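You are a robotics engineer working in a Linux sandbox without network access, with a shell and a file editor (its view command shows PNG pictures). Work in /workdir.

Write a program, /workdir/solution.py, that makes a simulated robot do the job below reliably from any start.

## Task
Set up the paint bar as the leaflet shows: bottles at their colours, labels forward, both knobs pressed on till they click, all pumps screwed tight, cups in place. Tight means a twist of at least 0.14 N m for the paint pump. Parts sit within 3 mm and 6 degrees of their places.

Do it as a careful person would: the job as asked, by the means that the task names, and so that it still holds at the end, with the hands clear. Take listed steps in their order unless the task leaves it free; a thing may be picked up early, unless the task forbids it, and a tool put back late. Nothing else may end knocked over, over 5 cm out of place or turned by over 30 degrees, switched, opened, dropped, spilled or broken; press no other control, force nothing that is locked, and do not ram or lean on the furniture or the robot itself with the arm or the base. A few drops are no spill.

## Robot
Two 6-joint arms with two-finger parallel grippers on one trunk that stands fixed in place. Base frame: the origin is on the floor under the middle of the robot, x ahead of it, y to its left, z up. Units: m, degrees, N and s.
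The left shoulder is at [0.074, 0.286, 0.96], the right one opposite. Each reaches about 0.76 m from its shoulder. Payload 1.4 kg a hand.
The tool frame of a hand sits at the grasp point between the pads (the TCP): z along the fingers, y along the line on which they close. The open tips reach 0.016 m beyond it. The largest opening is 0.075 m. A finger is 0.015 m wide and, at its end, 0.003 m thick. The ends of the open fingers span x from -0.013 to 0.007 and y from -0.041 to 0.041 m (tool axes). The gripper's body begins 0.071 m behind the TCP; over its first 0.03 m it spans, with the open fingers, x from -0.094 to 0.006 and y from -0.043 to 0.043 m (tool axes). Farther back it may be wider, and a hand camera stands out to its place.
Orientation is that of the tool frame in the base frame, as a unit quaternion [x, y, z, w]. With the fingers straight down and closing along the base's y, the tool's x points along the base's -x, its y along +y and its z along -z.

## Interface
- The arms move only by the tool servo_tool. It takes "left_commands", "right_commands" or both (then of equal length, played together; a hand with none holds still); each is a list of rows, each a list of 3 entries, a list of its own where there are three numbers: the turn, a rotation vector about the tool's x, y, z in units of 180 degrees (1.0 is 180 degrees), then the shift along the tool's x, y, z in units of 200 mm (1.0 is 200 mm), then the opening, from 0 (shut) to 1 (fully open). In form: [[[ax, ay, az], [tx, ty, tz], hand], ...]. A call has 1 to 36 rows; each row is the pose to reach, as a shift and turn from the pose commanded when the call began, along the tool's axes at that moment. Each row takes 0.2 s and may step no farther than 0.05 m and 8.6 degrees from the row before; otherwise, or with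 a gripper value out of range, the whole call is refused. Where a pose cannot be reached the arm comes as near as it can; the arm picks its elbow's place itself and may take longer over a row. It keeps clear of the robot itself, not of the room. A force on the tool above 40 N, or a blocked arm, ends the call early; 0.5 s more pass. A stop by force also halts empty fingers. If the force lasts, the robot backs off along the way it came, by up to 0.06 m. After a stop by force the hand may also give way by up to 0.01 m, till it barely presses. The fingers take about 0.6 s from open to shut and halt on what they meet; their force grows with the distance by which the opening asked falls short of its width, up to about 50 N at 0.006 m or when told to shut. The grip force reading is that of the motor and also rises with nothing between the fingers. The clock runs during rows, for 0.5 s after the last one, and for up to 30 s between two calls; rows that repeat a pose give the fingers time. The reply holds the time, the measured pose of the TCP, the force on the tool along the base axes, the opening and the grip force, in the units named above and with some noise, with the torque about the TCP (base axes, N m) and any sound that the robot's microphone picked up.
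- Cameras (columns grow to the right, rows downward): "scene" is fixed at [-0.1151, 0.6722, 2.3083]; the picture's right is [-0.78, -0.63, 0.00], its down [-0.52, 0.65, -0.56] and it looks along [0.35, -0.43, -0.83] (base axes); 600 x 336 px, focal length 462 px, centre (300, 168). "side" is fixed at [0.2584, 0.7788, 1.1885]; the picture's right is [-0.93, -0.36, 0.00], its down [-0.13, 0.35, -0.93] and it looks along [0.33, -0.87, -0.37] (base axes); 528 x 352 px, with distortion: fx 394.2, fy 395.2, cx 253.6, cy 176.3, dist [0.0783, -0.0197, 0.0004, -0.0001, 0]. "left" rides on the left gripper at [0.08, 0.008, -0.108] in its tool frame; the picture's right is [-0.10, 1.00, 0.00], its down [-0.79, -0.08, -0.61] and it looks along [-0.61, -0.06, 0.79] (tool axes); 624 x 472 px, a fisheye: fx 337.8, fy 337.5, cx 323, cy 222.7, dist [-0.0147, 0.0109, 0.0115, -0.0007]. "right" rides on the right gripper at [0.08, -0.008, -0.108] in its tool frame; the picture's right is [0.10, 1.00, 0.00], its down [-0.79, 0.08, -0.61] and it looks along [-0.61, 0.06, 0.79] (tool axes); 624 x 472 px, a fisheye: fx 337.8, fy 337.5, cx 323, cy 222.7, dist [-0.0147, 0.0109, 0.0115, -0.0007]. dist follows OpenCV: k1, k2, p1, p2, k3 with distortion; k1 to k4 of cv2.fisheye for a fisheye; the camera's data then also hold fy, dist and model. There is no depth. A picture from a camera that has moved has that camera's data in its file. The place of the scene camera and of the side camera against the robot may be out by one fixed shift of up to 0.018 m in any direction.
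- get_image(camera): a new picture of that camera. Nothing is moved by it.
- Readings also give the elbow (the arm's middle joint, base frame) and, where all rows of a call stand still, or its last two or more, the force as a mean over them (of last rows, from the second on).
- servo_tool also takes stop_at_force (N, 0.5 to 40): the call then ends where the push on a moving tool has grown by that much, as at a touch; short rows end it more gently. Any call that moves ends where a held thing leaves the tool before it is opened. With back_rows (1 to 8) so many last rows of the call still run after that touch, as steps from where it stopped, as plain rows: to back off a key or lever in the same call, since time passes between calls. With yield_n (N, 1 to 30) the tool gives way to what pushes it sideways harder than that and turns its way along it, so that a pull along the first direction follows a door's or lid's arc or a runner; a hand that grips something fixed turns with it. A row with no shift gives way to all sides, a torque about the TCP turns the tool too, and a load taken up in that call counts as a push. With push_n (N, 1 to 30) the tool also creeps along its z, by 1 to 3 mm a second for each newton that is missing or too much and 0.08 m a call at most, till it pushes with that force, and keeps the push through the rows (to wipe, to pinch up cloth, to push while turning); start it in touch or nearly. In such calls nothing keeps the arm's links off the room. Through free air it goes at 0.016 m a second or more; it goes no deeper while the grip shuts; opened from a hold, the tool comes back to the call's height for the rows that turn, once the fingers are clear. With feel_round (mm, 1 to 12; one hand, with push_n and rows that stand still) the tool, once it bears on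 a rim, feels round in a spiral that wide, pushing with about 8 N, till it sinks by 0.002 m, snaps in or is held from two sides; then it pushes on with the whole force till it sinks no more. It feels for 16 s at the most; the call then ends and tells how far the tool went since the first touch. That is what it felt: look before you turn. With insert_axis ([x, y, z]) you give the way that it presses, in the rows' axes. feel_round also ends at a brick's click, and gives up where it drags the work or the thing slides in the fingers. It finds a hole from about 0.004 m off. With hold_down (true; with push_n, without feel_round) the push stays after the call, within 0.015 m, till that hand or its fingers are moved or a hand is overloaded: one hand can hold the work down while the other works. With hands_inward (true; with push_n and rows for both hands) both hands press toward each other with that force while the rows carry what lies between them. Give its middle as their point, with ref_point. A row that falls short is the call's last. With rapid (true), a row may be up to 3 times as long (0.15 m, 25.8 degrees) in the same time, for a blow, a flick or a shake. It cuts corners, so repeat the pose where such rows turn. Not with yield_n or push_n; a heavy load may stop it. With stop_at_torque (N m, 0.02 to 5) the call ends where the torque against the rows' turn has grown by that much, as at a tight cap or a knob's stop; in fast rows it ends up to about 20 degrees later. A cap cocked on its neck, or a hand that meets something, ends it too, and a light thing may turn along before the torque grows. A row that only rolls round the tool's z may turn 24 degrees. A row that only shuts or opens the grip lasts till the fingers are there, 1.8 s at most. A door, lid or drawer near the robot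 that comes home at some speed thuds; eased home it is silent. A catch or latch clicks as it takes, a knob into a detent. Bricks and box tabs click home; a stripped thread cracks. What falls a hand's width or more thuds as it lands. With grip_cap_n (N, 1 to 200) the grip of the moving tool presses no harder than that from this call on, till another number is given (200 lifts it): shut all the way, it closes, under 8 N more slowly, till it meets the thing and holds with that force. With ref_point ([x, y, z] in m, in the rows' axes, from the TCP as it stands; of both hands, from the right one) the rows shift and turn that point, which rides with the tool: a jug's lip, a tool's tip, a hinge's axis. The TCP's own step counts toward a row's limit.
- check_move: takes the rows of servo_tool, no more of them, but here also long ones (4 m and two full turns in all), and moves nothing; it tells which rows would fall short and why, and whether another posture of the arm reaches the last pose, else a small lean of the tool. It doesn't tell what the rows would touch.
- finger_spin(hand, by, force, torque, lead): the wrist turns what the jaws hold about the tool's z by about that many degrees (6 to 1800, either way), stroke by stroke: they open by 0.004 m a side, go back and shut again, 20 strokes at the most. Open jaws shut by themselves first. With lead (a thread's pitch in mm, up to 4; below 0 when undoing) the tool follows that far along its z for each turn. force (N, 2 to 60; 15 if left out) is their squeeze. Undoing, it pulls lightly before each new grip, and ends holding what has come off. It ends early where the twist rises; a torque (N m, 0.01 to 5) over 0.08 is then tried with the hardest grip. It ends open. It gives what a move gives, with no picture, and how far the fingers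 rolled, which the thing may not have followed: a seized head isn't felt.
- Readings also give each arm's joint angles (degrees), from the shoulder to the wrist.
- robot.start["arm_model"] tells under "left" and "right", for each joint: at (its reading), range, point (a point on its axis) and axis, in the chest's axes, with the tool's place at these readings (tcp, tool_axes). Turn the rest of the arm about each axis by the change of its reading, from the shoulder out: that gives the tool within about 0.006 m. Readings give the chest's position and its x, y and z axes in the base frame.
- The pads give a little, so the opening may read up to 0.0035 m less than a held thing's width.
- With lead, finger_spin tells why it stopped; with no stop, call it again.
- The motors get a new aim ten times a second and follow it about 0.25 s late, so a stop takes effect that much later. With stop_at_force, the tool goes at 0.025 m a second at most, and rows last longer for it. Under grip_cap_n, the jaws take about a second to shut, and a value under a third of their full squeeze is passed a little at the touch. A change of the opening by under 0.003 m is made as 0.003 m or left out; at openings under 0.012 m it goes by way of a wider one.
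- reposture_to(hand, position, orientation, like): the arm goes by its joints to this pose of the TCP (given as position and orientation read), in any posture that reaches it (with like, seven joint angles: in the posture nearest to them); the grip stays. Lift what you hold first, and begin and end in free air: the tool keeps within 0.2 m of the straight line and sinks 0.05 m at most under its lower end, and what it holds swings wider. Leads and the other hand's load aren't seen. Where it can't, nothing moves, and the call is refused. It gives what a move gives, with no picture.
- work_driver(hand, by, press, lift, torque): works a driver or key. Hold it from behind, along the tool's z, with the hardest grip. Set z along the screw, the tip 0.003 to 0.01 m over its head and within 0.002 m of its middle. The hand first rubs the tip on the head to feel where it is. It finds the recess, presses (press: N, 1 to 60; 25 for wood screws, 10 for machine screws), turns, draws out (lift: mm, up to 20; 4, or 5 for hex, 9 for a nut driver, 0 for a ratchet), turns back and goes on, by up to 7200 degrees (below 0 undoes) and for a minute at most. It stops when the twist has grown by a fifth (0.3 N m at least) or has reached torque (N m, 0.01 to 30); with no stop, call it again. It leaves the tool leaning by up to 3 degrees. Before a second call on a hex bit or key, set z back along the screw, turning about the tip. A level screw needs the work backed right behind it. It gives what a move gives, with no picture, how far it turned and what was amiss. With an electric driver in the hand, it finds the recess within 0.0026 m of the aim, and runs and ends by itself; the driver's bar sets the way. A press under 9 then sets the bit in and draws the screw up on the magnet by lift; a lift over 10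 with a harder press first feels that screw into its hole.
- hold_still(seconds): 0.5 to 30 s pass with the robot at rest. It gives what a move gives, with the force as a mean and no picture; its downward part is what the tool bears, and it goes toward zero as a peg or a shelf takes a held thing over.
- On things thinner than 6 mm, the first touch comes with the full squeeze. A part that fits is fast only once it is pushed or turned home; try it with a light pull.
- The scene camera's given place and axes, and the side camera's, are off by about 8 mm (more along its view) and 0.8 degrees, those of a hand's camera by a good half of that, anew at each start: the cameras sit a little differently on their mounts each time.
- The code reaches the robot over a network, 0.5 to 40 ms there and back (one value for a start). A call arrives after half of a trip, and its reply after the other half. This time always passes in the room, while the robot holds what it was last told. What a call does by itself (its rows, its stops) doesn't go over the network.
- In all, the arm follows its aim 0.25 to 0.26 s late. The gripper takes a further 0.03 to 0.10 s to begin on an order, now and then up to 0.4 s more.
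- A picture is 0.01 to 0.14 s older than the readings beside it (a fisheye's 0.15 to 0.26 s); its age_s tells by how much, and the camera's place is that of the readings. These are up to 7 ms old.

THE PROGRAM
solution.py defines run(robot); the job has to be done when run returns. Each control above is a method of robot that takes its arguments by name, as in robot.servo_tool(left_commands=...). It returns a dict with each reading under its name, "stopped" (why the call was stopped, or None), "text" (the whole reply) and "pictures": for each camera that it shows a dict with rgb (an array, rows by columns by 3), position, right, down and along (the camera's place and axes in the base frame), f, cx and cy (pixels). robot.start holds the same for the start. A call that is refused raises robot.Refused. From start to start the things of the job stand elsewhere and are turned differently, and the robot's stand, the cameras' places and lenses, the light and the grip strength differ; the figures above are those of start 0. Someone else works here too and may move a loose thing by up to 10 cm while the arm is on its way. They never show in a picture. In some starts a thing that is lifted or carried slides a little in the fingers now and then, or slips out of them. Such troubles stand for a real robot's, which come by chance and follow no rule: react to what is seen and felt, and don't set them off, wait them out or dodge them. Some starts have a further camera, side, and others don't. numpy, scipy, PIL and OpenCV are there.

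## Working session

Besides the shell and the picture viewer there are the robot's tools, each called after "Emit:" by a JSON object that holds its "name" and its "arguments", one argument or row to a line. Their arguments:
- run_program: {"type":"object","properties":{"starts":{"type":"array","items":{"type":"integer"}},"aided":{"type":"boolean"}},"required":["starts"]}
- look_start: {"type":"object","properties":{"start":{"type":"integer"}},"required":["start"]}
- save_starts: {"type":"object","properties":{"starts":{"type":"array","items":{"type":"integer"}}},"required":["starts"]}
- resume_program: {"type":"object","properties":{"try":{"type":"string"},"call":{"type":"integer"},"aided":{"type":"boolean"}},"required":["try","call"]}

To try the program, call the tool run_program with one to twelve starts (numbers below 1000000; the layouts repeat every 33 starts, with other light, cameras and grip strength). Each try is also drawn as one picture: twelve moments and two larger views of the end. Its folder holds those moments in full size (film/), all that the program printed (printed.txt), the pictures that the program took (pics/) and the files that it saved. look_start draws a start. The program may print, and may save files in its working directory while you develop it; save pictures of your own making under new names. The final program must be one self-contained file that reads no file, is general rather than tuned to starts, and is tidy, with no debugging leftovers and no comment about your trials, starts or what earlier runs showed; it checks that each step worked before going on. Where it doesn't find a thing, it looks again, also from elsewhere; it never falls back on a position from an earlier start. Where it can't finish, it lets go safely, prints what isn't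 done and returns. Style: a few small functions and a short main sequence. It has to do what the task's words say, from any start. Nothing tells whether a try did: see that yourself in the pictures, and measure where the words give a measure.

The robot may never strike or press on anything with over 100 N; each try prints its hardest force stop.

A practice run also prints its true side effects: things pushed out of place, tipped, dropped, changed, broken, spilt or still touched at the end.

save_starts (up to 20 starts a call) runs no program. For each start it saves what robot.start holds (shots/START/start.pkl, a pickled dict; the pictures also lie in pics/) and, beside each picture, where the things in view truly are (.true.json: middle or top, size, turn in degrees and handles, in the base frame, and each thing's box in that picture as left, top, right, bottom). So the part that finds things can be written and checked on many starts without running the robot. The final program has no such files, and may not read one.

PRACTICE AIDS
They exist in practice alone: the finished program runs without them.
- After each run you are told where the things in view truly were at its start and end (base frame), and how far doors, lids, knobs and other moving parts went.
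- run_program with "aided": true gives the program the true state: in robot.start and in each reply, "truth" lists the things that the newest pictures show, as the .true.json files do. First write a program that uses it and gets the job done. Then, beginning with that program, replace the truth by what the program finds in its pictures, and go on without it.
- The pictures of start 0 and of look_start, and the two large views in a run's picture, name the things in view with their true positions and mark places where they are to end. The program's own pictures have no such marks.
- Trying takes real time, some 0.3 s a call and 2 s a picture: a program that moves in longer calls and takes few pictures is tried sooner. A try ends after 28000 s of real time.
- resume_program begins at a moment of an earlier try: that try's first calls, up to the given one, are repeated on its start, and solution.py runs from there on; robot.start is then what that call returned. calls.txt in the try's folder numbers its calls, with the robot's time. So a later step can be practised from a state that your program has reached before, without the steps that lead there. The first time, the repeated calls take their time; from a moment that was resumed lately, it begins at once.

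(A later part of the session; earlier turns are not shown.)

```bash
cd /workdir; ls; ls w src; wc -l src/*.py
```

```text
pics
runs
shots
solution.py
src
start0
w
src:
00_head.py
10_geometry.py
15_paints.py
20_shapes.py
25_kinds.py
30_views.py
40_belief.py
50_finding.py

w:
__pycache__
a.png
b.png
build.py
c.png
camfit.py
cams0.pkl
cams7.pkl
d.png
d5.pkl
dev.py
e0.pkl
e13.pkl
e2.pkl
errfit.py
errfit2.py
f0.pkl
f13.pkl
f2.pkl
gauge.py
gview.py
kin.py
meas.py
obs7.pkl
ortho.py
sfm.py
sheet.py
stats0.py
t1.py
t2.py
t3.py
t4.py
t5.py
t6.py
t7.py
t8.py
truth.py
up.py
vis.py
   10 src/00_head.py
  155 src/10_geometry.py
   32 src/15_paints.py
  161 src/20_shapes.py
   21 src/25_kinds.py
  131 src/30_views.py
  111 src/40_belief.py
   62 src/50_finding.py
  683 total
```

```bash
cd /workdir; cat src/00_head.py src/10_geometry.py src/15_paints.py src/20_shapes.py src/25_kinds.py
```

```text
"""Sets up the paint bar in the leaflet's order: bottles, neck plate, knobs, pumps, cup rail, cups."""
from collections import namedtuple
from functools import cached_property

import cv2
import numpy as np
from scipy.spatial.transform import Rotation

cv2.setNumThreads(1)

# ---------------------------------------------------------------- poses

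UP = np.array([0.0, 0.0, 1.0])
rad, deg, norm = np.radians, np.degrees, np.linalg.norm


def unit(v):
    return v / np.maximum(norm(v, axis=-1, keepdims=True), 1e-12)


def wrap(angle, period=2 * np.pi):
    return (angle + period / 2) % period - period / 2


def rot(axis, angle):
    """Rotation matrices about the x (0), y (1) or z (2) axis."""
    angle = np.asarray(angle, float)
    i, j = (axis + 1) % 3, (axis + 2) % 3
    R = np.zeros(angle.shape + (3, 3))
    R[..., axis, axis] = 1
    R[..., i, i] = R[..., j, j] = np.cos(angle)
    R[..., j, i] = np.sin(angle)
    R[..., i, j] = -np.sin(angle)
    return R


def pose(R=np.eye(3), p=(0, 0, 0)):
    R, p = np.asarray(R, float), np.asarray(p, float)
    T = np.zeros(np.broadcast_shapes(R.shape[:-2], p.shape[:-1]) + (4, 4))
    T[..., :3, :3], T[..., :3, 3], T[..., 3, 3] = R, p, 1
    return T


def at(x=0.0, y=0.0, z=0.0, yaw=0.0):
    return pose(rot(2, yaw), np.stack(np.broadcast_arrays(x, y, z), -1))


def inv(T):
    R = np.swapaxes(T[..., :3, :3], -1, -2)
    return pose(R, -(R @ T[..., :3, 3:])[..., 0])


def apply(T, points):
    """Points (n, 3) under one pose or many: (..., n, 3)."""
    points = np.asarray(points, float)
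    shift = T[..., :3, 3] if points.ndim == 1 else T[..., None, :3, 3]
    return points @ np.swapaxes(T[..., :3, :3], -1, -2) + shift


def shifted(T, by):
    return pose(T[..., :3, :3], T[..., :3, 3] + by)


def rotvec(R):
    return Rotation.from_matrix(R[..., :3, :3]).as_rotvec()


def nudged(T, step):
    """T turned about its own origin by step[:3] and shifted by step[3:], both in outer axes."""
    return pose(Rotation.from_rotvec(step[..., :3]).as_matrix() @ T[..., :3, :3], T[..., :3, 3] + step[..., 3:])


def gap(A, B):
    """The step that nudges A into B."""
    return np.concatenate([rotvec(B[..., :3, :3] @ np.swapaxes(A[..., :3, :3], -1, -2)), (B - A)[..., :3, 3]], -1)


def between(A, B, shares):
    return nudged(A, np.outer(shares, gap(A, B)))


def heading(T):
    return np.arctan2(T[..., 1, 0], T[..., 0, 0])


def lean(T):
    return np.arccos(np.clip(T[..., 2, 2], -1, 1))


def grid(*axes):
    return [a.ravel() for a in np.meshgrid(*axes, indexing="ij")]


# ---------------------------------------------------------------- the arms' kinematics

SIDES = {"left": 1, "right": -1}
UPPER_ARM, FOREARM, ELBOW_BEND, WRIST = 0.264, 0.2522, rad(13.76), 0.0738
TCP_FROM_WRIST = np.array([0.044, 0.0, 0.1664])
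JOINT_MIN = rad([-125, -60, 24, -88, -88, -118])
JOINT_MAX = rad([125, 118, 160, 88, 88, 118])


def shoulder(side):
    return np.array([0.06, 0.3 * SIDES[side], 0.96])


def chain(side, q):
    """The six joints' axes, a point on each, and the tool's pose."""
    q1, q2, q3, q4, q5, q6 = np.moveaxis(np.asarray(q, float), -1, 0)
    turret = rot(2, q1)
    wrist = turret @ rot(1, q2 + q3 + q4)
    tool = wrist @ rot(0, q5) @ rot(2, q6)
    p2 = shoulder(side) + 0.02 * turret[..., 0]
    p3 = p2 + UPPER_ARM * (turret @ rot(1, q2))[..., 2]
    p4 = p3 + FOREARM * (turret @ rot(1, q2 + q3 - ELBOW_BEND))[..., 2]
    p5 = p4 + WRIST * wrist[..., 2]
    across = turret[..., 1]
    axes = np.stack([turret[..., 2], across, across, across, wrist[..., 0], tool[..., 2]], -2)
    points = np.stack([shoulder(side) + 0 * p2, p2, p3, p4, p5, p5], -2)
    return axes, points, pose(tool, p5 + tool @ TCP_FROM_WRIST)


def forward(side, q):
    return chain(side, q)[2]


def inverse(side, T):
    """Joint angles, elbow up; out of reach shows as an elbow below its range."""
    centre = T[..., :3, 3] - T[..., :3, :3] @ TCP_FROM_WRIST - shoulder(side)
    q1 = np.arctan2(centre[..., 1], centre[..., 0])
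    M = rot(2, -q1) @ T[..., :3, :3]
    pitch = (np.arctan2(M[..., 0, 2], M[..., 2, 2]) + 0.3) % (2 * np.pi) - 0.3
    out = norm(centre[..., :2], axis=-1) - 0.02 - WRIST * np.sin(pitch)
    high = centre[..., 2] - WRIST * np.cos(pitch)
    cosine = (out ** 2 + high ** 2 - UPPER_ARM ** 2 - FOREARM ** 2) / (2 * UPPER_ARM * FOREARM)
    bend = np.where(cosine < 1, np.arccos(np.clip(cosine, -1, 1)), -np.sqrt(2 * abs(cosine - 1)))
    q2 = np.arctan2(out, high) - np.arctan2(FOREARM * np.sin(bend), UPPER_ARM + FOREARM * np.cos(bend))
    q3 = bend + ELBOW_BEND
    q5 = -np.arcsin(np.clip(M[..., 1, 2], -1, 1))
    return np.stack([q1, q2, q3, pitch - q2 - q3, q5, np.arctan2(M[..., 1, 0], M[..., 1, 1])], -1)


def joint_room(q):
    return np.minimum(q - JOINT_MIN, JOINT_MAX - q).min(-1)


def jacobian(side, q, point):
    """How a frame at this point of the hand is nudged by each joint: (6, 6)."""
    axes, points, _ = chain(side, q)
    return np.concatenate([axes, np.cross(axes, point - points)], 1).T


def weight_torques(side, q):
    """About what each joint has to hold of the arm's own weight."""
    axes, points, tool = chain(side, q)
    centres = np.r_[(points[1:5] + points[2:]) / 2, [apply(tool, (-0.04, 0, -0.1))]]
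    moments = np.cross(centres[:, None] - points, -9.8 * UP) * np.array([1.4, 1.0, 0.45, 0.35, 0.75])[:, None, None]
    return np.tril((moments * axes).sum(-1), 1).sum(0)


def tool_pose(p, azimuth, tilt=0.0, roll=0.0):
    """Fingers down, then tilted to point towards the azimuth, then rolled."""
    return pose(rot(2, azimuth) @ rot(1, np.pi - np.asarray(tilt)) @ rot(2, roll), p)


# ---------------------------------------------------------------- colours

# Mean and spread of each paint against the table top: red over green, blue over green, brightness (as logs).
PAINTS = {
    "table": ((0.0, 0.0, -0.1), (0.03, 0.03, 0.22)),
    "tray": ((0.33, -0.23, -0.5), (0.05, 0.05, 0.2)),
    "oak": ((0.33, -0.38, -0.35), (0.06, 0.08, 0.3)),
    "pine": ((0.3, -0.32, -0.1), (0.06, 0.08, 0.28)),
    "slate": ((0.06, 0.06, -0.6), (0.04, 0.04, 0.3)),
    "cup": ((0.11, -0.02, -0.25), (0.05, 0.04, 0.25)),
    "teal": ((-0.55, 0.0, -0.6), (0.2, 0.07, 0.3)),
    "black": ((0.07, 0.03, -1.1), (0.05, 0.05, 0.35)),
    "white": ((0.08, 0.01, 0.15), (0.04, 0.04, 0.25)),
    "yellow": ((0.25, -1.4, -0.4), (0.08, 0.3, 0.35)),
    "red": ((1.05, -0.1, -0.75), (0.22, 0.1, 0.3)),
    "blue": ((-0.3, 0.66, -0.65), (0.15, 0.15, 0.3)),
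    "paper": ((0.12, -0.04, 0.35), (0.04, 0.04, 0.15)),
    "steel": ((0.2, -0.13, -0.47), (0.08, 0.08, 0.3)),
}
PAINT = {name: k for k, name in enumerate(PAINTS)}
PAINT_MEAN, PAINT_SPREAD = np.array(list(PAINTS.values()), np.float32).swapaxes(0, 1)


def tint(rgb, table):
    c = np.log((rgb / table + 0.1) / 1.1)
    return np.stack([c[..., 0] - c[..., 1], c[..., 2] - c[..., 1], c.mean(-1)], -1)


def strangeness(tints, paint):
    return (((tints - PAINT_MEAN[paint]) / PAINT_SPREAD[paint]) ** 2).sum(-1)


# ---------------------------------------------------------------- shapes of the things

class Prism:
    """An upright prism over a rounded rectangle, sized in millimetres. With no height it is a
    mark on a face: a patch of paint or, with no paint, the rim of a hollow."""

    def __init__(self, paint, length, width, z0, z1, x=0.0, y=0.0, corner=0.0, flare=0.0, crisp=False):
        self.paint, self.crisp = paint, crisp
        self.middle, self.half = np.array([x, y]) / 1e3, np.array([length, width]) / 2e3
        self.z0, self.z1, self.corner, self.flare = z0 / 1e3, z1 / 1e3, corner / 1e3, flare / 2e3
        self.round = self.corner >= self.half.min()
        self.rim, self.normals = self.outline()

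    def support(self, normals):
        return self.middle + np.sign(normals) * (self.half - self.corner) + self.corner * normals

    def outline(self):
        if self.round:
            angles = np.linspace(0, 2 * np.pi, int(12 + 900 * self.corner), endpoint=False)
            normals = np.stack([np.cos(angles), np.sin(angles)], 1)
            return self.middle + self.corner * normals, normals
        points, normals = [], []
        for normal in np.array([[1.0, 0], [0, 1], [-1, 0], [0, -1]]):
            along = normal[::-1] * (self.half - self.corner)
            count = int(1 + 25 * np.sqrt(2 * norm(along)))
            points += [self.middle + normal * self.half + s * along for s in (np.arange(count) + 0.5) * 2 / count - 1]
            normals += [normal] * count
        return np.array(points), np.array(normals)

    def ring(self, z, grow=0.0):
        spread = grow + self.flare * (z - self.z0) / max(self.z1 - self.z0, 1e-9)
        return np.c_[self.rim + spread * self.normals, np.full(len(self.rim), z)]

    def limbs(self, eye):
        """The two upright outlines as seen from the eye: points, tangents, outward normals."""
        slope = self.flare / (self.z1 - self.z0)
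        shares = (np.arange(count := int(2 + 130 * (self.z1 - self.z0))) + 0.5) / count
        for turn in (1, -1):
            foot = self.middle
            for _ in range(3):
                sight = eye[:2] - foot
                tilt = np.clip(slope * (eye[2] - self.z0) / max(norm(sight), 1e-6), -1, 1)
                normal = rot(2, turn * np.arccos(tilt))[:2, :2] @ unit(sight)
                foot = self.support(normal)
            up = np.r_[self.flare * normal, self.z1 - self.z0]
            if abs(tilt) < 0.9:
                yield np.r_[foot, self.z0] + np.outer(shares, up), unit(up), np.r_[normal, 0]

    def edges(self, eye):
        """What the eye sees of it: (points, tangents, outward directions, paint inside or None)."""
        out = np.c_[self.normals, 0 * self.normals[:, 0]]
        along = np.cross(UP, out)
        if self.z0 == self.z1:
            if eye[2] > self.z1:
                yield self.ring(self.z1), along, out if self.paint else -out, self.paint
            return
        for z, way in ((self.z1, UP), (self.z0, -UP)):
            points = self.ring(z)
            wall = ((eye - points) * (out - UP * self.flare / (self.z1 - self.z0))).sum(1) > 0
            if (eye - points[0]) @ way <= 0:
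                yield points[wall], along[wall], way, self.paint
                continue
            yield points[~wall], along[~wall], out[~wall], self.paint
            if self.crisp and z == self.z1:
                wall &= (unit(eye - points) * out).sum(1) * (self.z1 - self.z0) > 0.007 * norm(eye - points, axis=1)
                yield points[wall], along[wall], out[wall], None
        for limb in self.limbs(eye):
            yield *limb, self.paint

    def distance(self, points):
        flare = self.flare * np.clip((points[..., 2] - self.z0) / (self.z1 - self.z0), 0, 1)
        d = abs(points[..., :2] - self.middle) - (self.half - self.corner)
        side = norm(np.maximum(d, 0), axis=-1) + np.minimum(d.max(-1), 0) - self.corner - flare
        end = np.maximum(self.z0 - points[..., 2], points[..., 2] - self.z1)
        return np.hypot(np.maximum(side, 0), np.maximum(end, 0)) + np.minimum(np.maximum(side, end), 0)

    def hides(self, eye, points):
        """Which of the points lie behind it, seen from the eye."""
        ray = points - eye + 1e-9
        half = self.half - 0.0005 - (0 if self.round else 0.3 * self.corner)
        low, high = np.r_[self.middle - half, self.z0 + 0.0005], np.r_[self.middle + half, self.z1 - 0.0005]
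        a, b = (low - eye) / ray, (high - eye) / ray
        enter, leave = np.minimum(a, b).max(1), np.maximum(a, b).min(1)
        if self.round:
            square = (ray[:, :2] ** 2).sum(1)
            nearest = ray[:, :2] @ (self.middle - eye[:2]) / square
            miss = norm(eye[:2] + nearest[:, None] * ray[:, :2] - self.middle, axis=1)
            chord = np.sqrt(np.maximum(half[0] ** 2 - miss ** 2, 0) / square)
            enter, leave = np.maximum(enter, nearest - chord), np.minimum(leave, nearest + chord)
        return np.maximum(enter, 0) < np.minimum(leave, 1)


def rod(paint, width, z0, z1, x=0.0, y=0.0, flare=0.0):
    return Prism(paint, width, width, z0, z1, x, y, width / 2, flare)


class Shape:
    def __init__(self, solids, marks=()):
        self.solids, self.marks = solids, marks
        corners = np.concatenate([s.ring(z) for s in solids for z in (s.z0, s.z1)])
        self.centre = (corners.min(0) + corners.max(0)) / 2
        self.half = (corners.max(0) - corners.min(0)) / 2

    def edges(self, eye):
        parts = [e for prism in (*self.solids, *self.marks) for e in prism.edges(eye)]
        points, tangents, outwards = (np.concatenate([np.broadcast_to(e[k], e[0].shape) for e in parts]) for k in range(3))
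        paints = np.concatenate([np.full(len(e[0]), PAINT.get(e[3], -1)) for e in parts])
        return points, tangents, outwards, paints

    def distance(self, points):
        return np.min([s.distance(points) for s in self.solids], 0)

    def hides(self, eye, points):
        return np.any([s.hides(eye, points) for s in self.solids], 0)


class Fingers:
    """The outline of the two fingers as the hand's own camera sees it."""

    LINES = (((5.2, 3.5, 14), (5.2, 6.35, -2), (0, 1, 0), 8), ((5.2, 6.7, -8), (5.3, 19.05, -38), (0, 1, 0), 8),
             ((-4.8, 0, 13), (-11.8, 0, 6), (0, -1, 0), 8), ((-19.7, 0.3, -2), (-40.5, 1.7, -25), (0, -1, 0), 8),
             ((5.2, 0.7, 15.7), (5.2, 2, 15.7), (0.5, 0, 1), 2))

    def __init__(self, width):
        self.width = width

    def edges(self, eye):
        rows = [np.array([(a + share * np.subtract(b, a)) / 1e3 + (0, self.width / 2, 0), unit(np.subtract(b, a)), out]) * (1, way, 1)
                for a, b, out, count in self.LINES for share in np.linspace(0.12, 0.88, count) for way in (1, -1)]
        return *np.swapaxes(rows, 0, 1), np.full(len(rows), PAINT["black"])

    def hides(self, eye, points):
        return np.zeros(len(points), bool)


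COLOURS = ("white", "yellow", "red", "blue")
STATIONS = (-99, -33, 33, 99)
POSTS = (-143, 143)
BACK_ROW, FRONT_ROW = 31, -27.5

BASE = Shape(
    [Prism("oak", 312, 134, 0, 22, crisp=True)]
    + [rod("steel", width, z0, z1, x, BACK_ROW) for x in POSTS for width, z0, z1 in ((11.6, 22, 115.5), (7.7, 115.5, 149))],
    [Prism(None, 49.4, 49.4, 22, 22, x, BACK_ROW) for x in STATIONS]
    + [Prism(None, 262, 48.6, 22, 22, 0, FRONT_ROW)]
    + [Prism(colour, 40, 10.4, 22, 22, x, -59) for colour, x in zip(COLOURS, STATIONS)])
BOTTLES = {colour: Shape([Prism(colour, 48, 48, 0, 106, corner=3), rod(colour, 22, 106, 136)], [rod(None, 18, 136, 136)])
           for colour in COLOURS}
PLATE = Shape([Prism("pine", 306, 42, 0, 8, crisp=True)],
              [rod(None, 28, 8, 8, x) for x in STATIONS] + [rod(None, 9, 8, 8, x) for x in POSTS])
RAIL = Shape([Prism("slate", 260, 46, 0, 16, crisp=True)], [rod(None, 34, 16, 16, x) for x in STATIONS])
CUP = Shape([rod("cup", 30, 0, 32, flare=8)])
KNOB = Shape([rod("teal", 19, -15, 14)])
PUMP = Shape([rod("white", 6, -108.5, -34), rod("white", 12, -32, -9), rod("black", 33, -9, 9),
              rod("black", 9, 9, 23), rod("black", 21, 23, 34.5)])
RACK = Shape([Prism("pine", 292, 40, 97, 105, crisp=True)] + [Prism("pine", 8, 40, 0, 97, x) for x in (-142, 142)],
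             [rod(None, 14, 105, 105, x) for x in (-109.5, -36.5, 36.5, 109.5)])
TRAY = Shape([Prism("tray", 330, 250, 0, 6, crisp=True), Prism("pine", 6, 250, 6, 16, 162)])
LEAFLET = Shape([Prism("paper", 300, 424, -2, 0, 150, crisp=True)])


# A kind of thing: how many there are, the poses in which it rests (but for x, y and yaw), a point that shows
# a telling paint, its symmetry about the upright, how many turns and places to try, the edge support that
# proves it, and how far it may lean.
Kind = namedtuple("Kind", "shape number rests key symmetry turns seeds proof lean")
TABLE, TRAY_TOP = 0.74, 0.746
STANDING, LYING = at(z=0.743), pose(rot(1, np.pi / 2))
KINDS = {
    "base": Kind(BASE, 1, [at(z=TABLE)], ((33, -59, 22), "red"), 1, 72, 250, 0.4, 0.05),
    **{colour: Kind(shape, 1, [STANDING], ((0, 0, 80), colour), 4, 6, 1500 if colour == "white" else 200, 0.3, 0.5)
       for colour, shape in BOTTLES.items()},
    "rail": Kind(RAIL, 1, [STANDING], ((0, 0, 16), "slate"), 2, 36, 900, 0.35, 1),
    "rack": Kind(RACK, 1, [at(z=TRAY_TOP)], ((0, 0, 105), "pine"), 2, 36, 1200, 0.35, 0.3),
    "plate": Kind(PLATE, 1, [at(z=0.751)], ((0, 0, 8), "pine"), 2, 36, 1500, 0.35, 1),
    "tray": Kind(TRAY, 2, [at(z=TABLE)], ((150, 0, 6), "tray"), 1, 1, 6000, 0.3, 0.05),
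    "leaflet": Kind(LEAFLET, 1, [pose(rot(1, rad(-65)), (0, 0, TABLE))], ((10, 0, 0), "paper"), 1, 1, 2000, 0.2, 4),
    "pump": Kind(PUMP, 4, [shifted(LYING, (0, 0, 0.76)), at(z=0.86)], ((0, 0, 0), "black"), 1, 36, 500, 0.35, 4),
    "knob": Kind(KNOB, 2, [shifted(LYING, (0, 0, 0.753)), at(z=0.758)], ((0, 0, 0), "teal"), 2, 9, 150, 0.35, 2),
    "cup": Kind(CUP, 4, [STANDING], ((0, 0, 20), "cup"), 1, 1, 3000, 0.35, 2),
}
```

```bash
cd /workdir; cat src/30_views.py src/40_belief.py src/50_finding.py
```

```text
# ---------------------------------------------------------------- pictures

def hand_parts(width):
    """The corners of the hand's convex parts in the tool frame: three for each finger, then the body."""
    slices = ((0.016, -0.002, 0.003), (-0.010, -0.026, 0.007), (-0.035, -0.050, 0.017), (-0.058, -0.094, 0.024))
    rings = [[(x, y, z) for x in (back, 0.007) for y in (width / 2, width / 2 + thick)] for z, back, thick in slices]
    parts = [np.array(a + b) * [1, way, 1] for way in (1, -1) for a, b in zip(rings, rings[1:])]
    return parts + [np.stack(grid((-0.094, 0.006), (-0.048, 0, 0.048), (-0.057, -0.09, -0.13)), 1)]


class View:
    """A picture of a hand camera, with the camera's pose and a mask of what its own hand leaves free."""

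    def __init__(self, picture, width, mount):
        self.rgb, self.dist = np.ascontiguousarray(picture["rgb"]), picture["dist"]
        self.focal, self.middle = np.array([picture["f"], picture["fy"]]), np.array([picture["cx"], picture["cy"]])
        self.camera, self.table = np.eye(4), np.full(3, 140.0)
        self.free = np.zeros(self.rgb.shape[:2], np.uint8)
        self.free[3:-3, 3:-3] = 1
        for part in hand_parts(width) if mount is not None else ():
            corners = apply(inv(mount), part)
            outline = cv2.convexHull(self.project((corners + corners[:, None]).reshape(-1, 3)).astype(np.int32))
            cv2.fillConvexPoly(self.free, outline, 0)
            cv2.polylines(self.free, [outline], True, 0, 7)

    def project(self, points):
        radius = np.hypot(points[..., 0], points[..., 1]) + 1e-9
        angle = np.minimum(np.arctan2(radius, points[..., 2]), 1.4)
        stretch = angle * np.polyval([*self.dist[::-1], 1], angle * angle) / radius
        return self.middle + self.focal * points[..., :2] * stretch[..., None]

    def pixels(self, points):
        return self.project(apply(inv(self.camera), points))

    def index(self, pixels):
        height, width = self.free.shape
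        return np.clip(pixels[..., 1] + 0.5, 0, height - 1).astype(int), np.clip(pixels[..., 0] + 0.5, 0, width - 1).astype(int)

    def shows(self, pixels):
        return self.free[self.index(pixels)] > 0

    def colours(self, pixels):
        flat = pixels.reshape(len(pixels), -1, 2).astype(np.float32)
        found = cv2.remap(self.rgb, flat, None, cv2.INTER_LINEAR, borderMode=cv2.BORDER_REPLICATE)
        return found.reshape(pixels.shape[:-1] + (3,)).astype(np.float32)

    @cached_property
    def chances(self):
        """For each paint, how likely each pixel shows it (0 to 255, at half size)."""
        tints = tint(cv2.resize(self.rgb, None, fx=0.5, fy=0.5, interpolation=cv2.INTER_AREA) / np.float32(self.table), np.float32(1))
        likely = np.stack([(1 + strangeness(tints, k) / 8) ** -5.5 / PAINT_SPREAD[k].prod() for k in PAINT.values()], -1)
        return (255 * likely / (likely.sum(-1, keepdims=True) + 3)).astype(np.uint8)

    def votes(self, points, paints):
        """How well the picture agrees that the points have these paints, and whether it shows them at all."""
        rows, columns = self.index(self.pixels(points))
        shown = self.free[rows, columns]
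        return self.chances[rows // 2, columns // 2, paints] * shown / 255, shown

    def edges_near(self, pixels, normals, paints, reach):
        """The best edges across each normal: their offsets in pixels, and their merits from 0 to 1."""
        steps = np.arange(-reach - 3, reach + 4)
        line = pixels[:, None] + steps[:, None] * normals[:, None]
        sideways = np.array([-2.0, -1, 0, 1, 2])[:, None, None] * (normals[:, ::-1] * [1, -1])[:, None, None]
        colours = self.colours(line[:, None] + sideways).mean(1)
        change = norm(colours[:, 2:] - colours[:, :-2], axis=-1)
        before, here, after = change[:, 1:-3], change[:, 2:-2], change[:, 3:-1]
        inner, outer = tint(colours[:, 1:-5], self.table), tint(colours[:, 5:-1], self.table)
        contrast = np.minimum(norm((inner - outer) * [2, 2, 1], axis=-1), 2.5 * here / (colours[:, 3:-3].mean(-1) + 25))
        merits = contrast ** 2 / (contrast ** 2 + 0.15 ** 2) * (here >= before) * (here > after) * self.shows(line[:, 3:-3])
        inside = np.minimum(strangeness(inner, paints[:, None]), strangeness(tint(colours[:, :-6], self.table), paints[:, None]))
        alike = np.exp(-norm((inner - outer)[..., :2], axis=-1) / 0.08)
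        merits *= np.where(paints[:, None] < 0, 0.7, (1 - 0.5 * alike) / (1 + (inside / 14) ** 2))
        offsets = steps[3:-3] + np.clip((before - after) / (2 * (before + after - 2 * here) - 1e-6), -0.5, 0.5)
        best = np.argsort(-merits, 1)[:, :2 + reach // 4]
        return np.take_along_axis(offsets, best, 1), np.take_along_axis(merits, best, 1)

    def outline(self, shape, T, others=()):
        """The shape's visible edge points: pixels, normals, paints, and the shift along the normals for a nudge."""
        eye = self.camera[:3, 3]
        own_eye = apply(inv(T), eye)
        points, tangents, outwards, paints = shape.edges(own_eye)
        placed = apply(T, points)
        pixels = self.pixels(placed)
        seen = self.shows(pixels)
        seen[seen] = ~shape.hides(own_eye, points[seen])
        for other, place in others:
            seen[seen] = ~other.hides(apply(inv(place), eye), apply(inv(place), placed[seen]))
        placed, pixels = placed[seen], pixels[seen]
        slopes = (self.pixels(placed[:, None] + 1e-5 * np.eye(3)) - pixels[:, None]) / 1e-5
        along, out = (np.einsum("ni,nij->nj", v[seen] @ T[:3, :3].T, slopes) for v in (tangents, outwards))
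        normals = unit(along)[:, ::-1] * [1, -1]
        normals *= np.where((normals * out).sum(1) < 0, -1, 1)[:, None]
        shifts = np.einsum("nij,nj->ni", slopes, normals)
        return pixels, normals, paints[seen], np.c_[np.cross(placed - T[:3, 3], shifts), shifts]


Fit = namedtuple("Fit", "pose information pull support count")


def best_step(offsets, merits, slopes, start, root, blur):
    """From many first guesses, the step (in units of the doubt) that lays the outline on most edges."""
    slopes, tries = slopes @ root, 40 if blur > 1 else 1
    steps = start + np.random.default_rng(0).normal(size=(tries, 6)) * np.linspace(0, 1.5, tries)[:, None]
    pairs = (slopes[:, :, None] * slopes[:, None]).reshape(-1, 36)
    for width in np.geomspace(blur, 0.7, 9):
        near = merits * np.exp(-0.5 * ((offsets - ((steps - start) @ slopes.T)[..., None]) / width) ** 2)
        total = near.sum(-1) + 1e-9
        weights = np.minimum(total, 1) / (2 * width ** 2)
        aims = (near * offsets).sum(-1) / total + slopes @ start
        steps = np.linalg.solve((weights @ pairs).reshape(-1, 6, 6) + np.eye(6), ((weights * aims) @ slopes)[..., None])[..., 0]
    best = np.argmax(near.max(-1).sum(1) - 0.5 * (steps ** 2).sum(1))
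    return steps[best], near[best].max(-1), aims[best]


def fit(view, shape, guess, doubt, others=()):
    """Lays the shape's outline on the picture's edges, near a guess of the given covariance."""
    values, vectors = np.linalg.eigh(doubt)
    root, step, reach = vectors * np.sqrt(np.maximum(values, 0)), np.zeros(6), 60
    while True:
        pixels, normals, paints, slopes = view.outline(shape, nudged(guess, root @ step), others)
        if len(pixels) < 8:
            return Fit(guess, np.zeros((6, 6)), np.zeros(6), 0.0, 0)
        reach = int(np.clip(3 * np.percentile(norm(slopes @ root, axis=1), 80), 3, max(reach // 2, 3)))
        offsets, merits = view.edges_near(pixels, normals, paints, reach)
        step, hits, aims = best_step(offsets, merits, slopes, step, root, max(reach / 4, 1))
        if reach == 3:
            weighted = slopes.T * hits / (0.15 + 0.012 * len(hits))
            return Fit(nudged(guess, root @ step), weighted @ slopes, weighted @ aims, hits.mean(), len(hits))


# ---------------------------------------------------------------- what the robot believes

def spread(turn, shift):
    """The covariance of a nudge from its spreads in degrees and millimetres."""
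    return np.diag(np.r_[rad(turn) * np.ones(3), np.array(shift) * np.ones(3) / 1e3]) ** 2


class Belief:
    """A Kalman filter over the errors of the joints, the cameras' mounts and the things' poses."""

    def __init__(self):
        self.cov, self.frames = np.zeros((0, 0)), []

    def enrol(self, frame, cov):
        frame.block = slice(len(self.cov), len(self.cov) + len(cov))
        self.cov = np.pad(self.cov, (0, len(cov)))
        self.frames.append(frame)
        self.loosen(frame, cov)

    def loosen(self, frame, cov, keep=1.0):
        """Adds doubt about a frame, and keeps the given share of its old error."""
        self.cov[frame.block] *= np.reshape(keep, (-1, 1))
        self.cov[:, frame.block] *= keep
        self.cov[frame.block, frame.block] += cov

    def doubt(self, slope):
        return slope @ self.cov @ slope.T

    def absorb(self, slope, doubt, found):
        gain = self.cov @ slope.T @ np.linalg.inv(np.eye(6) + found.information @ doubt)
        steps = gain @ found.pull
        self.cov -= gain @ found.information @ slope @ self.cov
        self.cov = (self.cov + self.cov.T) / 2
        for frame in self.frames:
            frame.correct(steps[frame.block])


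class Frame:
    """Something that rides on its parent, or stands in the room, at a pose that is not known exactly."""

    def __init__(self, belief, parent, local, cov):
        self.belief, self.parent, self.local = belief, parent, local
        belief.enrol(self, cov)

    @property
    def pose(self):
        return self.parent.pose @ self.local if self.parent else self.local

    def correct(self, step):
        self.local = nudged(self.local, step)

    def slope(self, point):
        """How the errors nudge a frame that rides on this one at the point."""
        slope = self.parent.slope(point) if self.parent else np.zeros((6, len(self.belief.cov)))
        R = self.parent.pose[:3, :3] if self.parent else np.eye(3)
        slope[:, self.block] += np.block([[R, 0 * R], [np.cross(R.T, point - self.pose[:3, 3]).T, R]])
        return slope

    def put(self, parent, T, cov):
        """Starts afresh at a pose in the room, with a doubt in the room's axes."""
        self.parent, self.local = parent, inv(parent.pose) @ T if parent else T
        R = np.kron(np.eye(2), parent.pose[:3, :3] if parent else np.eye(3))
        self.belief.loosen(self, R.T @ cov @ R, keep=0.0)


class Joints:
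    """Where an arm truly is: its stand and its joints' zeros are off, it sags, it has slack, and its turret has play."""

    ZERO, SAG = rad([0.3, 0.4, 0.4, 1.0, 1.6, 2.8]), rad([0, 0.06, 0.15, 0.4, 0.4, 0.1])
    SLACK, PLAY = rad(0.12), rad(0.14)

    def __init__(self, belief, side, q):
        self.belief, self.side, self.q, self.lag, self.errors = belief, side, q, 0.0, np.zeros(18)
        self.stand = Frame(belief, None, at(*shoulder(side)), spread(0.5, (6, 4, 3)))
        belief.enrol(self, np.diag(np.r_[self.ZERO, self.SAG, np.full(6, self.SLACK)]) ** 2)
        self.correct(0)

    def basis(self, q):
        return np.c_[np.eye(6), np.diag(weight_torques(self.side, q)), np.eye(6)]

    def correct(self, step):
        self.errors += step
        self.mix, self.foot = self.basis(self.q), self.stand.pose @ at(*-shoulder(self.side))
        self.bias = self.mix @ self.errors - self.lag * np.eye(6)[0]
        self.pose = self.place(self.q)

    def place(self, q):
        """The tool's true pose at these readings."""
        return self.foot @ forward(self.side, q + self.bias)

    def solve(self, T):
        """The readings at which the tool truly has this pose."""
        return inverse(self.side, inv(self.foot) @ T) - self.bias

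    def slope(self, point):
        slope = self.stand.slope(point)
        slope[:, self.block] = jacobian(self.side, self.q + self.bias, apply(inv(self.foot), point)) @ self.mix
        return slope

    def lag_at(self, q):
        return np.clip(self.lag + q[0] - self.q[0], -self.PLAY, self.PLAY)

    def stand_at(self, q, lag=None):
        """Takes a new reading; the farther the arm has moved, the less is left of its old slack."""
        keep = np.exp(-norm(q - self.q) / 1.5 - min(norm(q - self.q), 0.02))
        shares = np.r_[np.ones(12), np.full(6, keep)]
        self.belief.loosen(self, np.diag((1 - shares ** 2) * self.SLACK ** 2), shares)
        self.q, self.lag = q, self.lag_at(q) if lag is None else lag
        self.correct((shares - 1) * self.errors)


# ---------------------------------------------------------------- finding things

def probes(shape):
    """Points that should show the shape's paints, points round it that should not, and their weights."""
    rng, inside, outside = np.random.default_rng(0), {}, []
    for prism in (*shape.solids, *shape.marks):
        if prism.paint in (None, "steel"):
            continue
        low = max(prism.z0, prism.z1 - 0.004) if prism.crisp else prism.z0
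        points = np.c_[prism.middle + 0.75 * prism.half * rng.uniform(-1, 1, (40, 2)), rng.uniform(low, prism.z1, 40)]
        for mark in shape.marks if prism.crisp else ():
            if mark.round:
                points = points[norm(points[:, :2] - mark.middle, axis=1) > mark.corner + 0.002]
        inside.setdefault(prism.paint, []).extend(points[:int(4 + 80 * (2 * prism.half.max() + prism.z1 - low))])
        ring = np.concatenate([prism.ring(z, 0.007) for z in (low, prism.z1)])
        ring = rng.permutation(ring[shape.distance(ring) > 0.006]) if len(ring) else ring
        outside += [(point, PAINT[prism.paint]) for point in ring[:int(5 + 120 * prism.half.max())]]
    rows = [(point, PAINT[paint], 1 / len(points) / len(inside)) for paint, points in inside.items() for point in points]
    rows += [(point, paint, -0.7 / len(outside)) for point, paint in outside]
    return [np.array(column) for column in zip(*rows)]


def agreement(views, points, paints):
    votes, shown = np.sum([view.votes(points.astype(np.float32), paints) for view in views], 0)
    return votes / (shown + 0.3)


def distinct(poses, scores, count, shift, turn):
    """The indices of the best poses that differ from each other by this shift or turn."""
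    kept, left = [], np.argsort(-scores)
    while len(left) and len(kept) < count:
        kept.append(left[0])
        same_turn = (np.einsum("nij,ij->n", poses[left, :3, :3], poses[left[0], :3, :3]) - 1) / 2 > np.cos(turn)
        left = left[~same_turn | (norm(poses[left, :3, 3] - poses[left[0], :3, 3], axis=1) > shift)]
    return kept


def hunches(views, kind, area, count):
    """Poses within the area (x0, x1, y0, y1) at which the pictures' colours suit this kind of thing."""
    points, paints, weights = probes(kind.shape)
    x, y = grid(np.arange(*area[:2], 0.005), np.arange(*area[2:], 0.005))
    turns = np.linspace(0, 2 * np.pi / kind.symmetry, kind.turns, endpoint=False)
    poses = []
    for rest in kind.rests:
        key, paint = apply(rest, np.array(kind.key[0]) / 1e3), PAINT[kind.key[1]]
        hits = agreement(views, np.c_[x, y, 0 * x + key[2]], paint)
        seeds = [k for k in np.argsort(-hits)[:kind.seeds] if hits[k] > 0.15]
        poses.append((at(x[seeds], y[seeds])[:, None] @ at(yaw=turns) @ at(-key[0], -key[1]) @ rest).reshape(-1, 4, 4))
    poses, rng = np.concatenate(poses), np.random.default_rng(0)
    for share, keep in ((4, 2500), (1, 6 * count), (1, 3 * count), (1, 2 * count), (1, count)):
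        if not len(poses):
            break
        scores = agreement(views, apply(poses, points[::share]), paints[::share]) @ weights[::share]
        best = np.argsort(-scores)[:keep] if share > 1 else distinct(poses, scores, keep, 0.012, rad(20))
        poses = poses[best]
        if share == 1 and keep > count:
            steps = rng.normal(size=(24, 1, 6)) * (0, 0, np.pi / kind.symmetry / kind.turns, 0.003, 0.003, 0) * keep / count / 4
            steps[0] = 0
            poses = nudged(np.tile(poses, (24, 1, 1)), np.repeat(steps[:, 0], len(poses), 0))
    return poses
```

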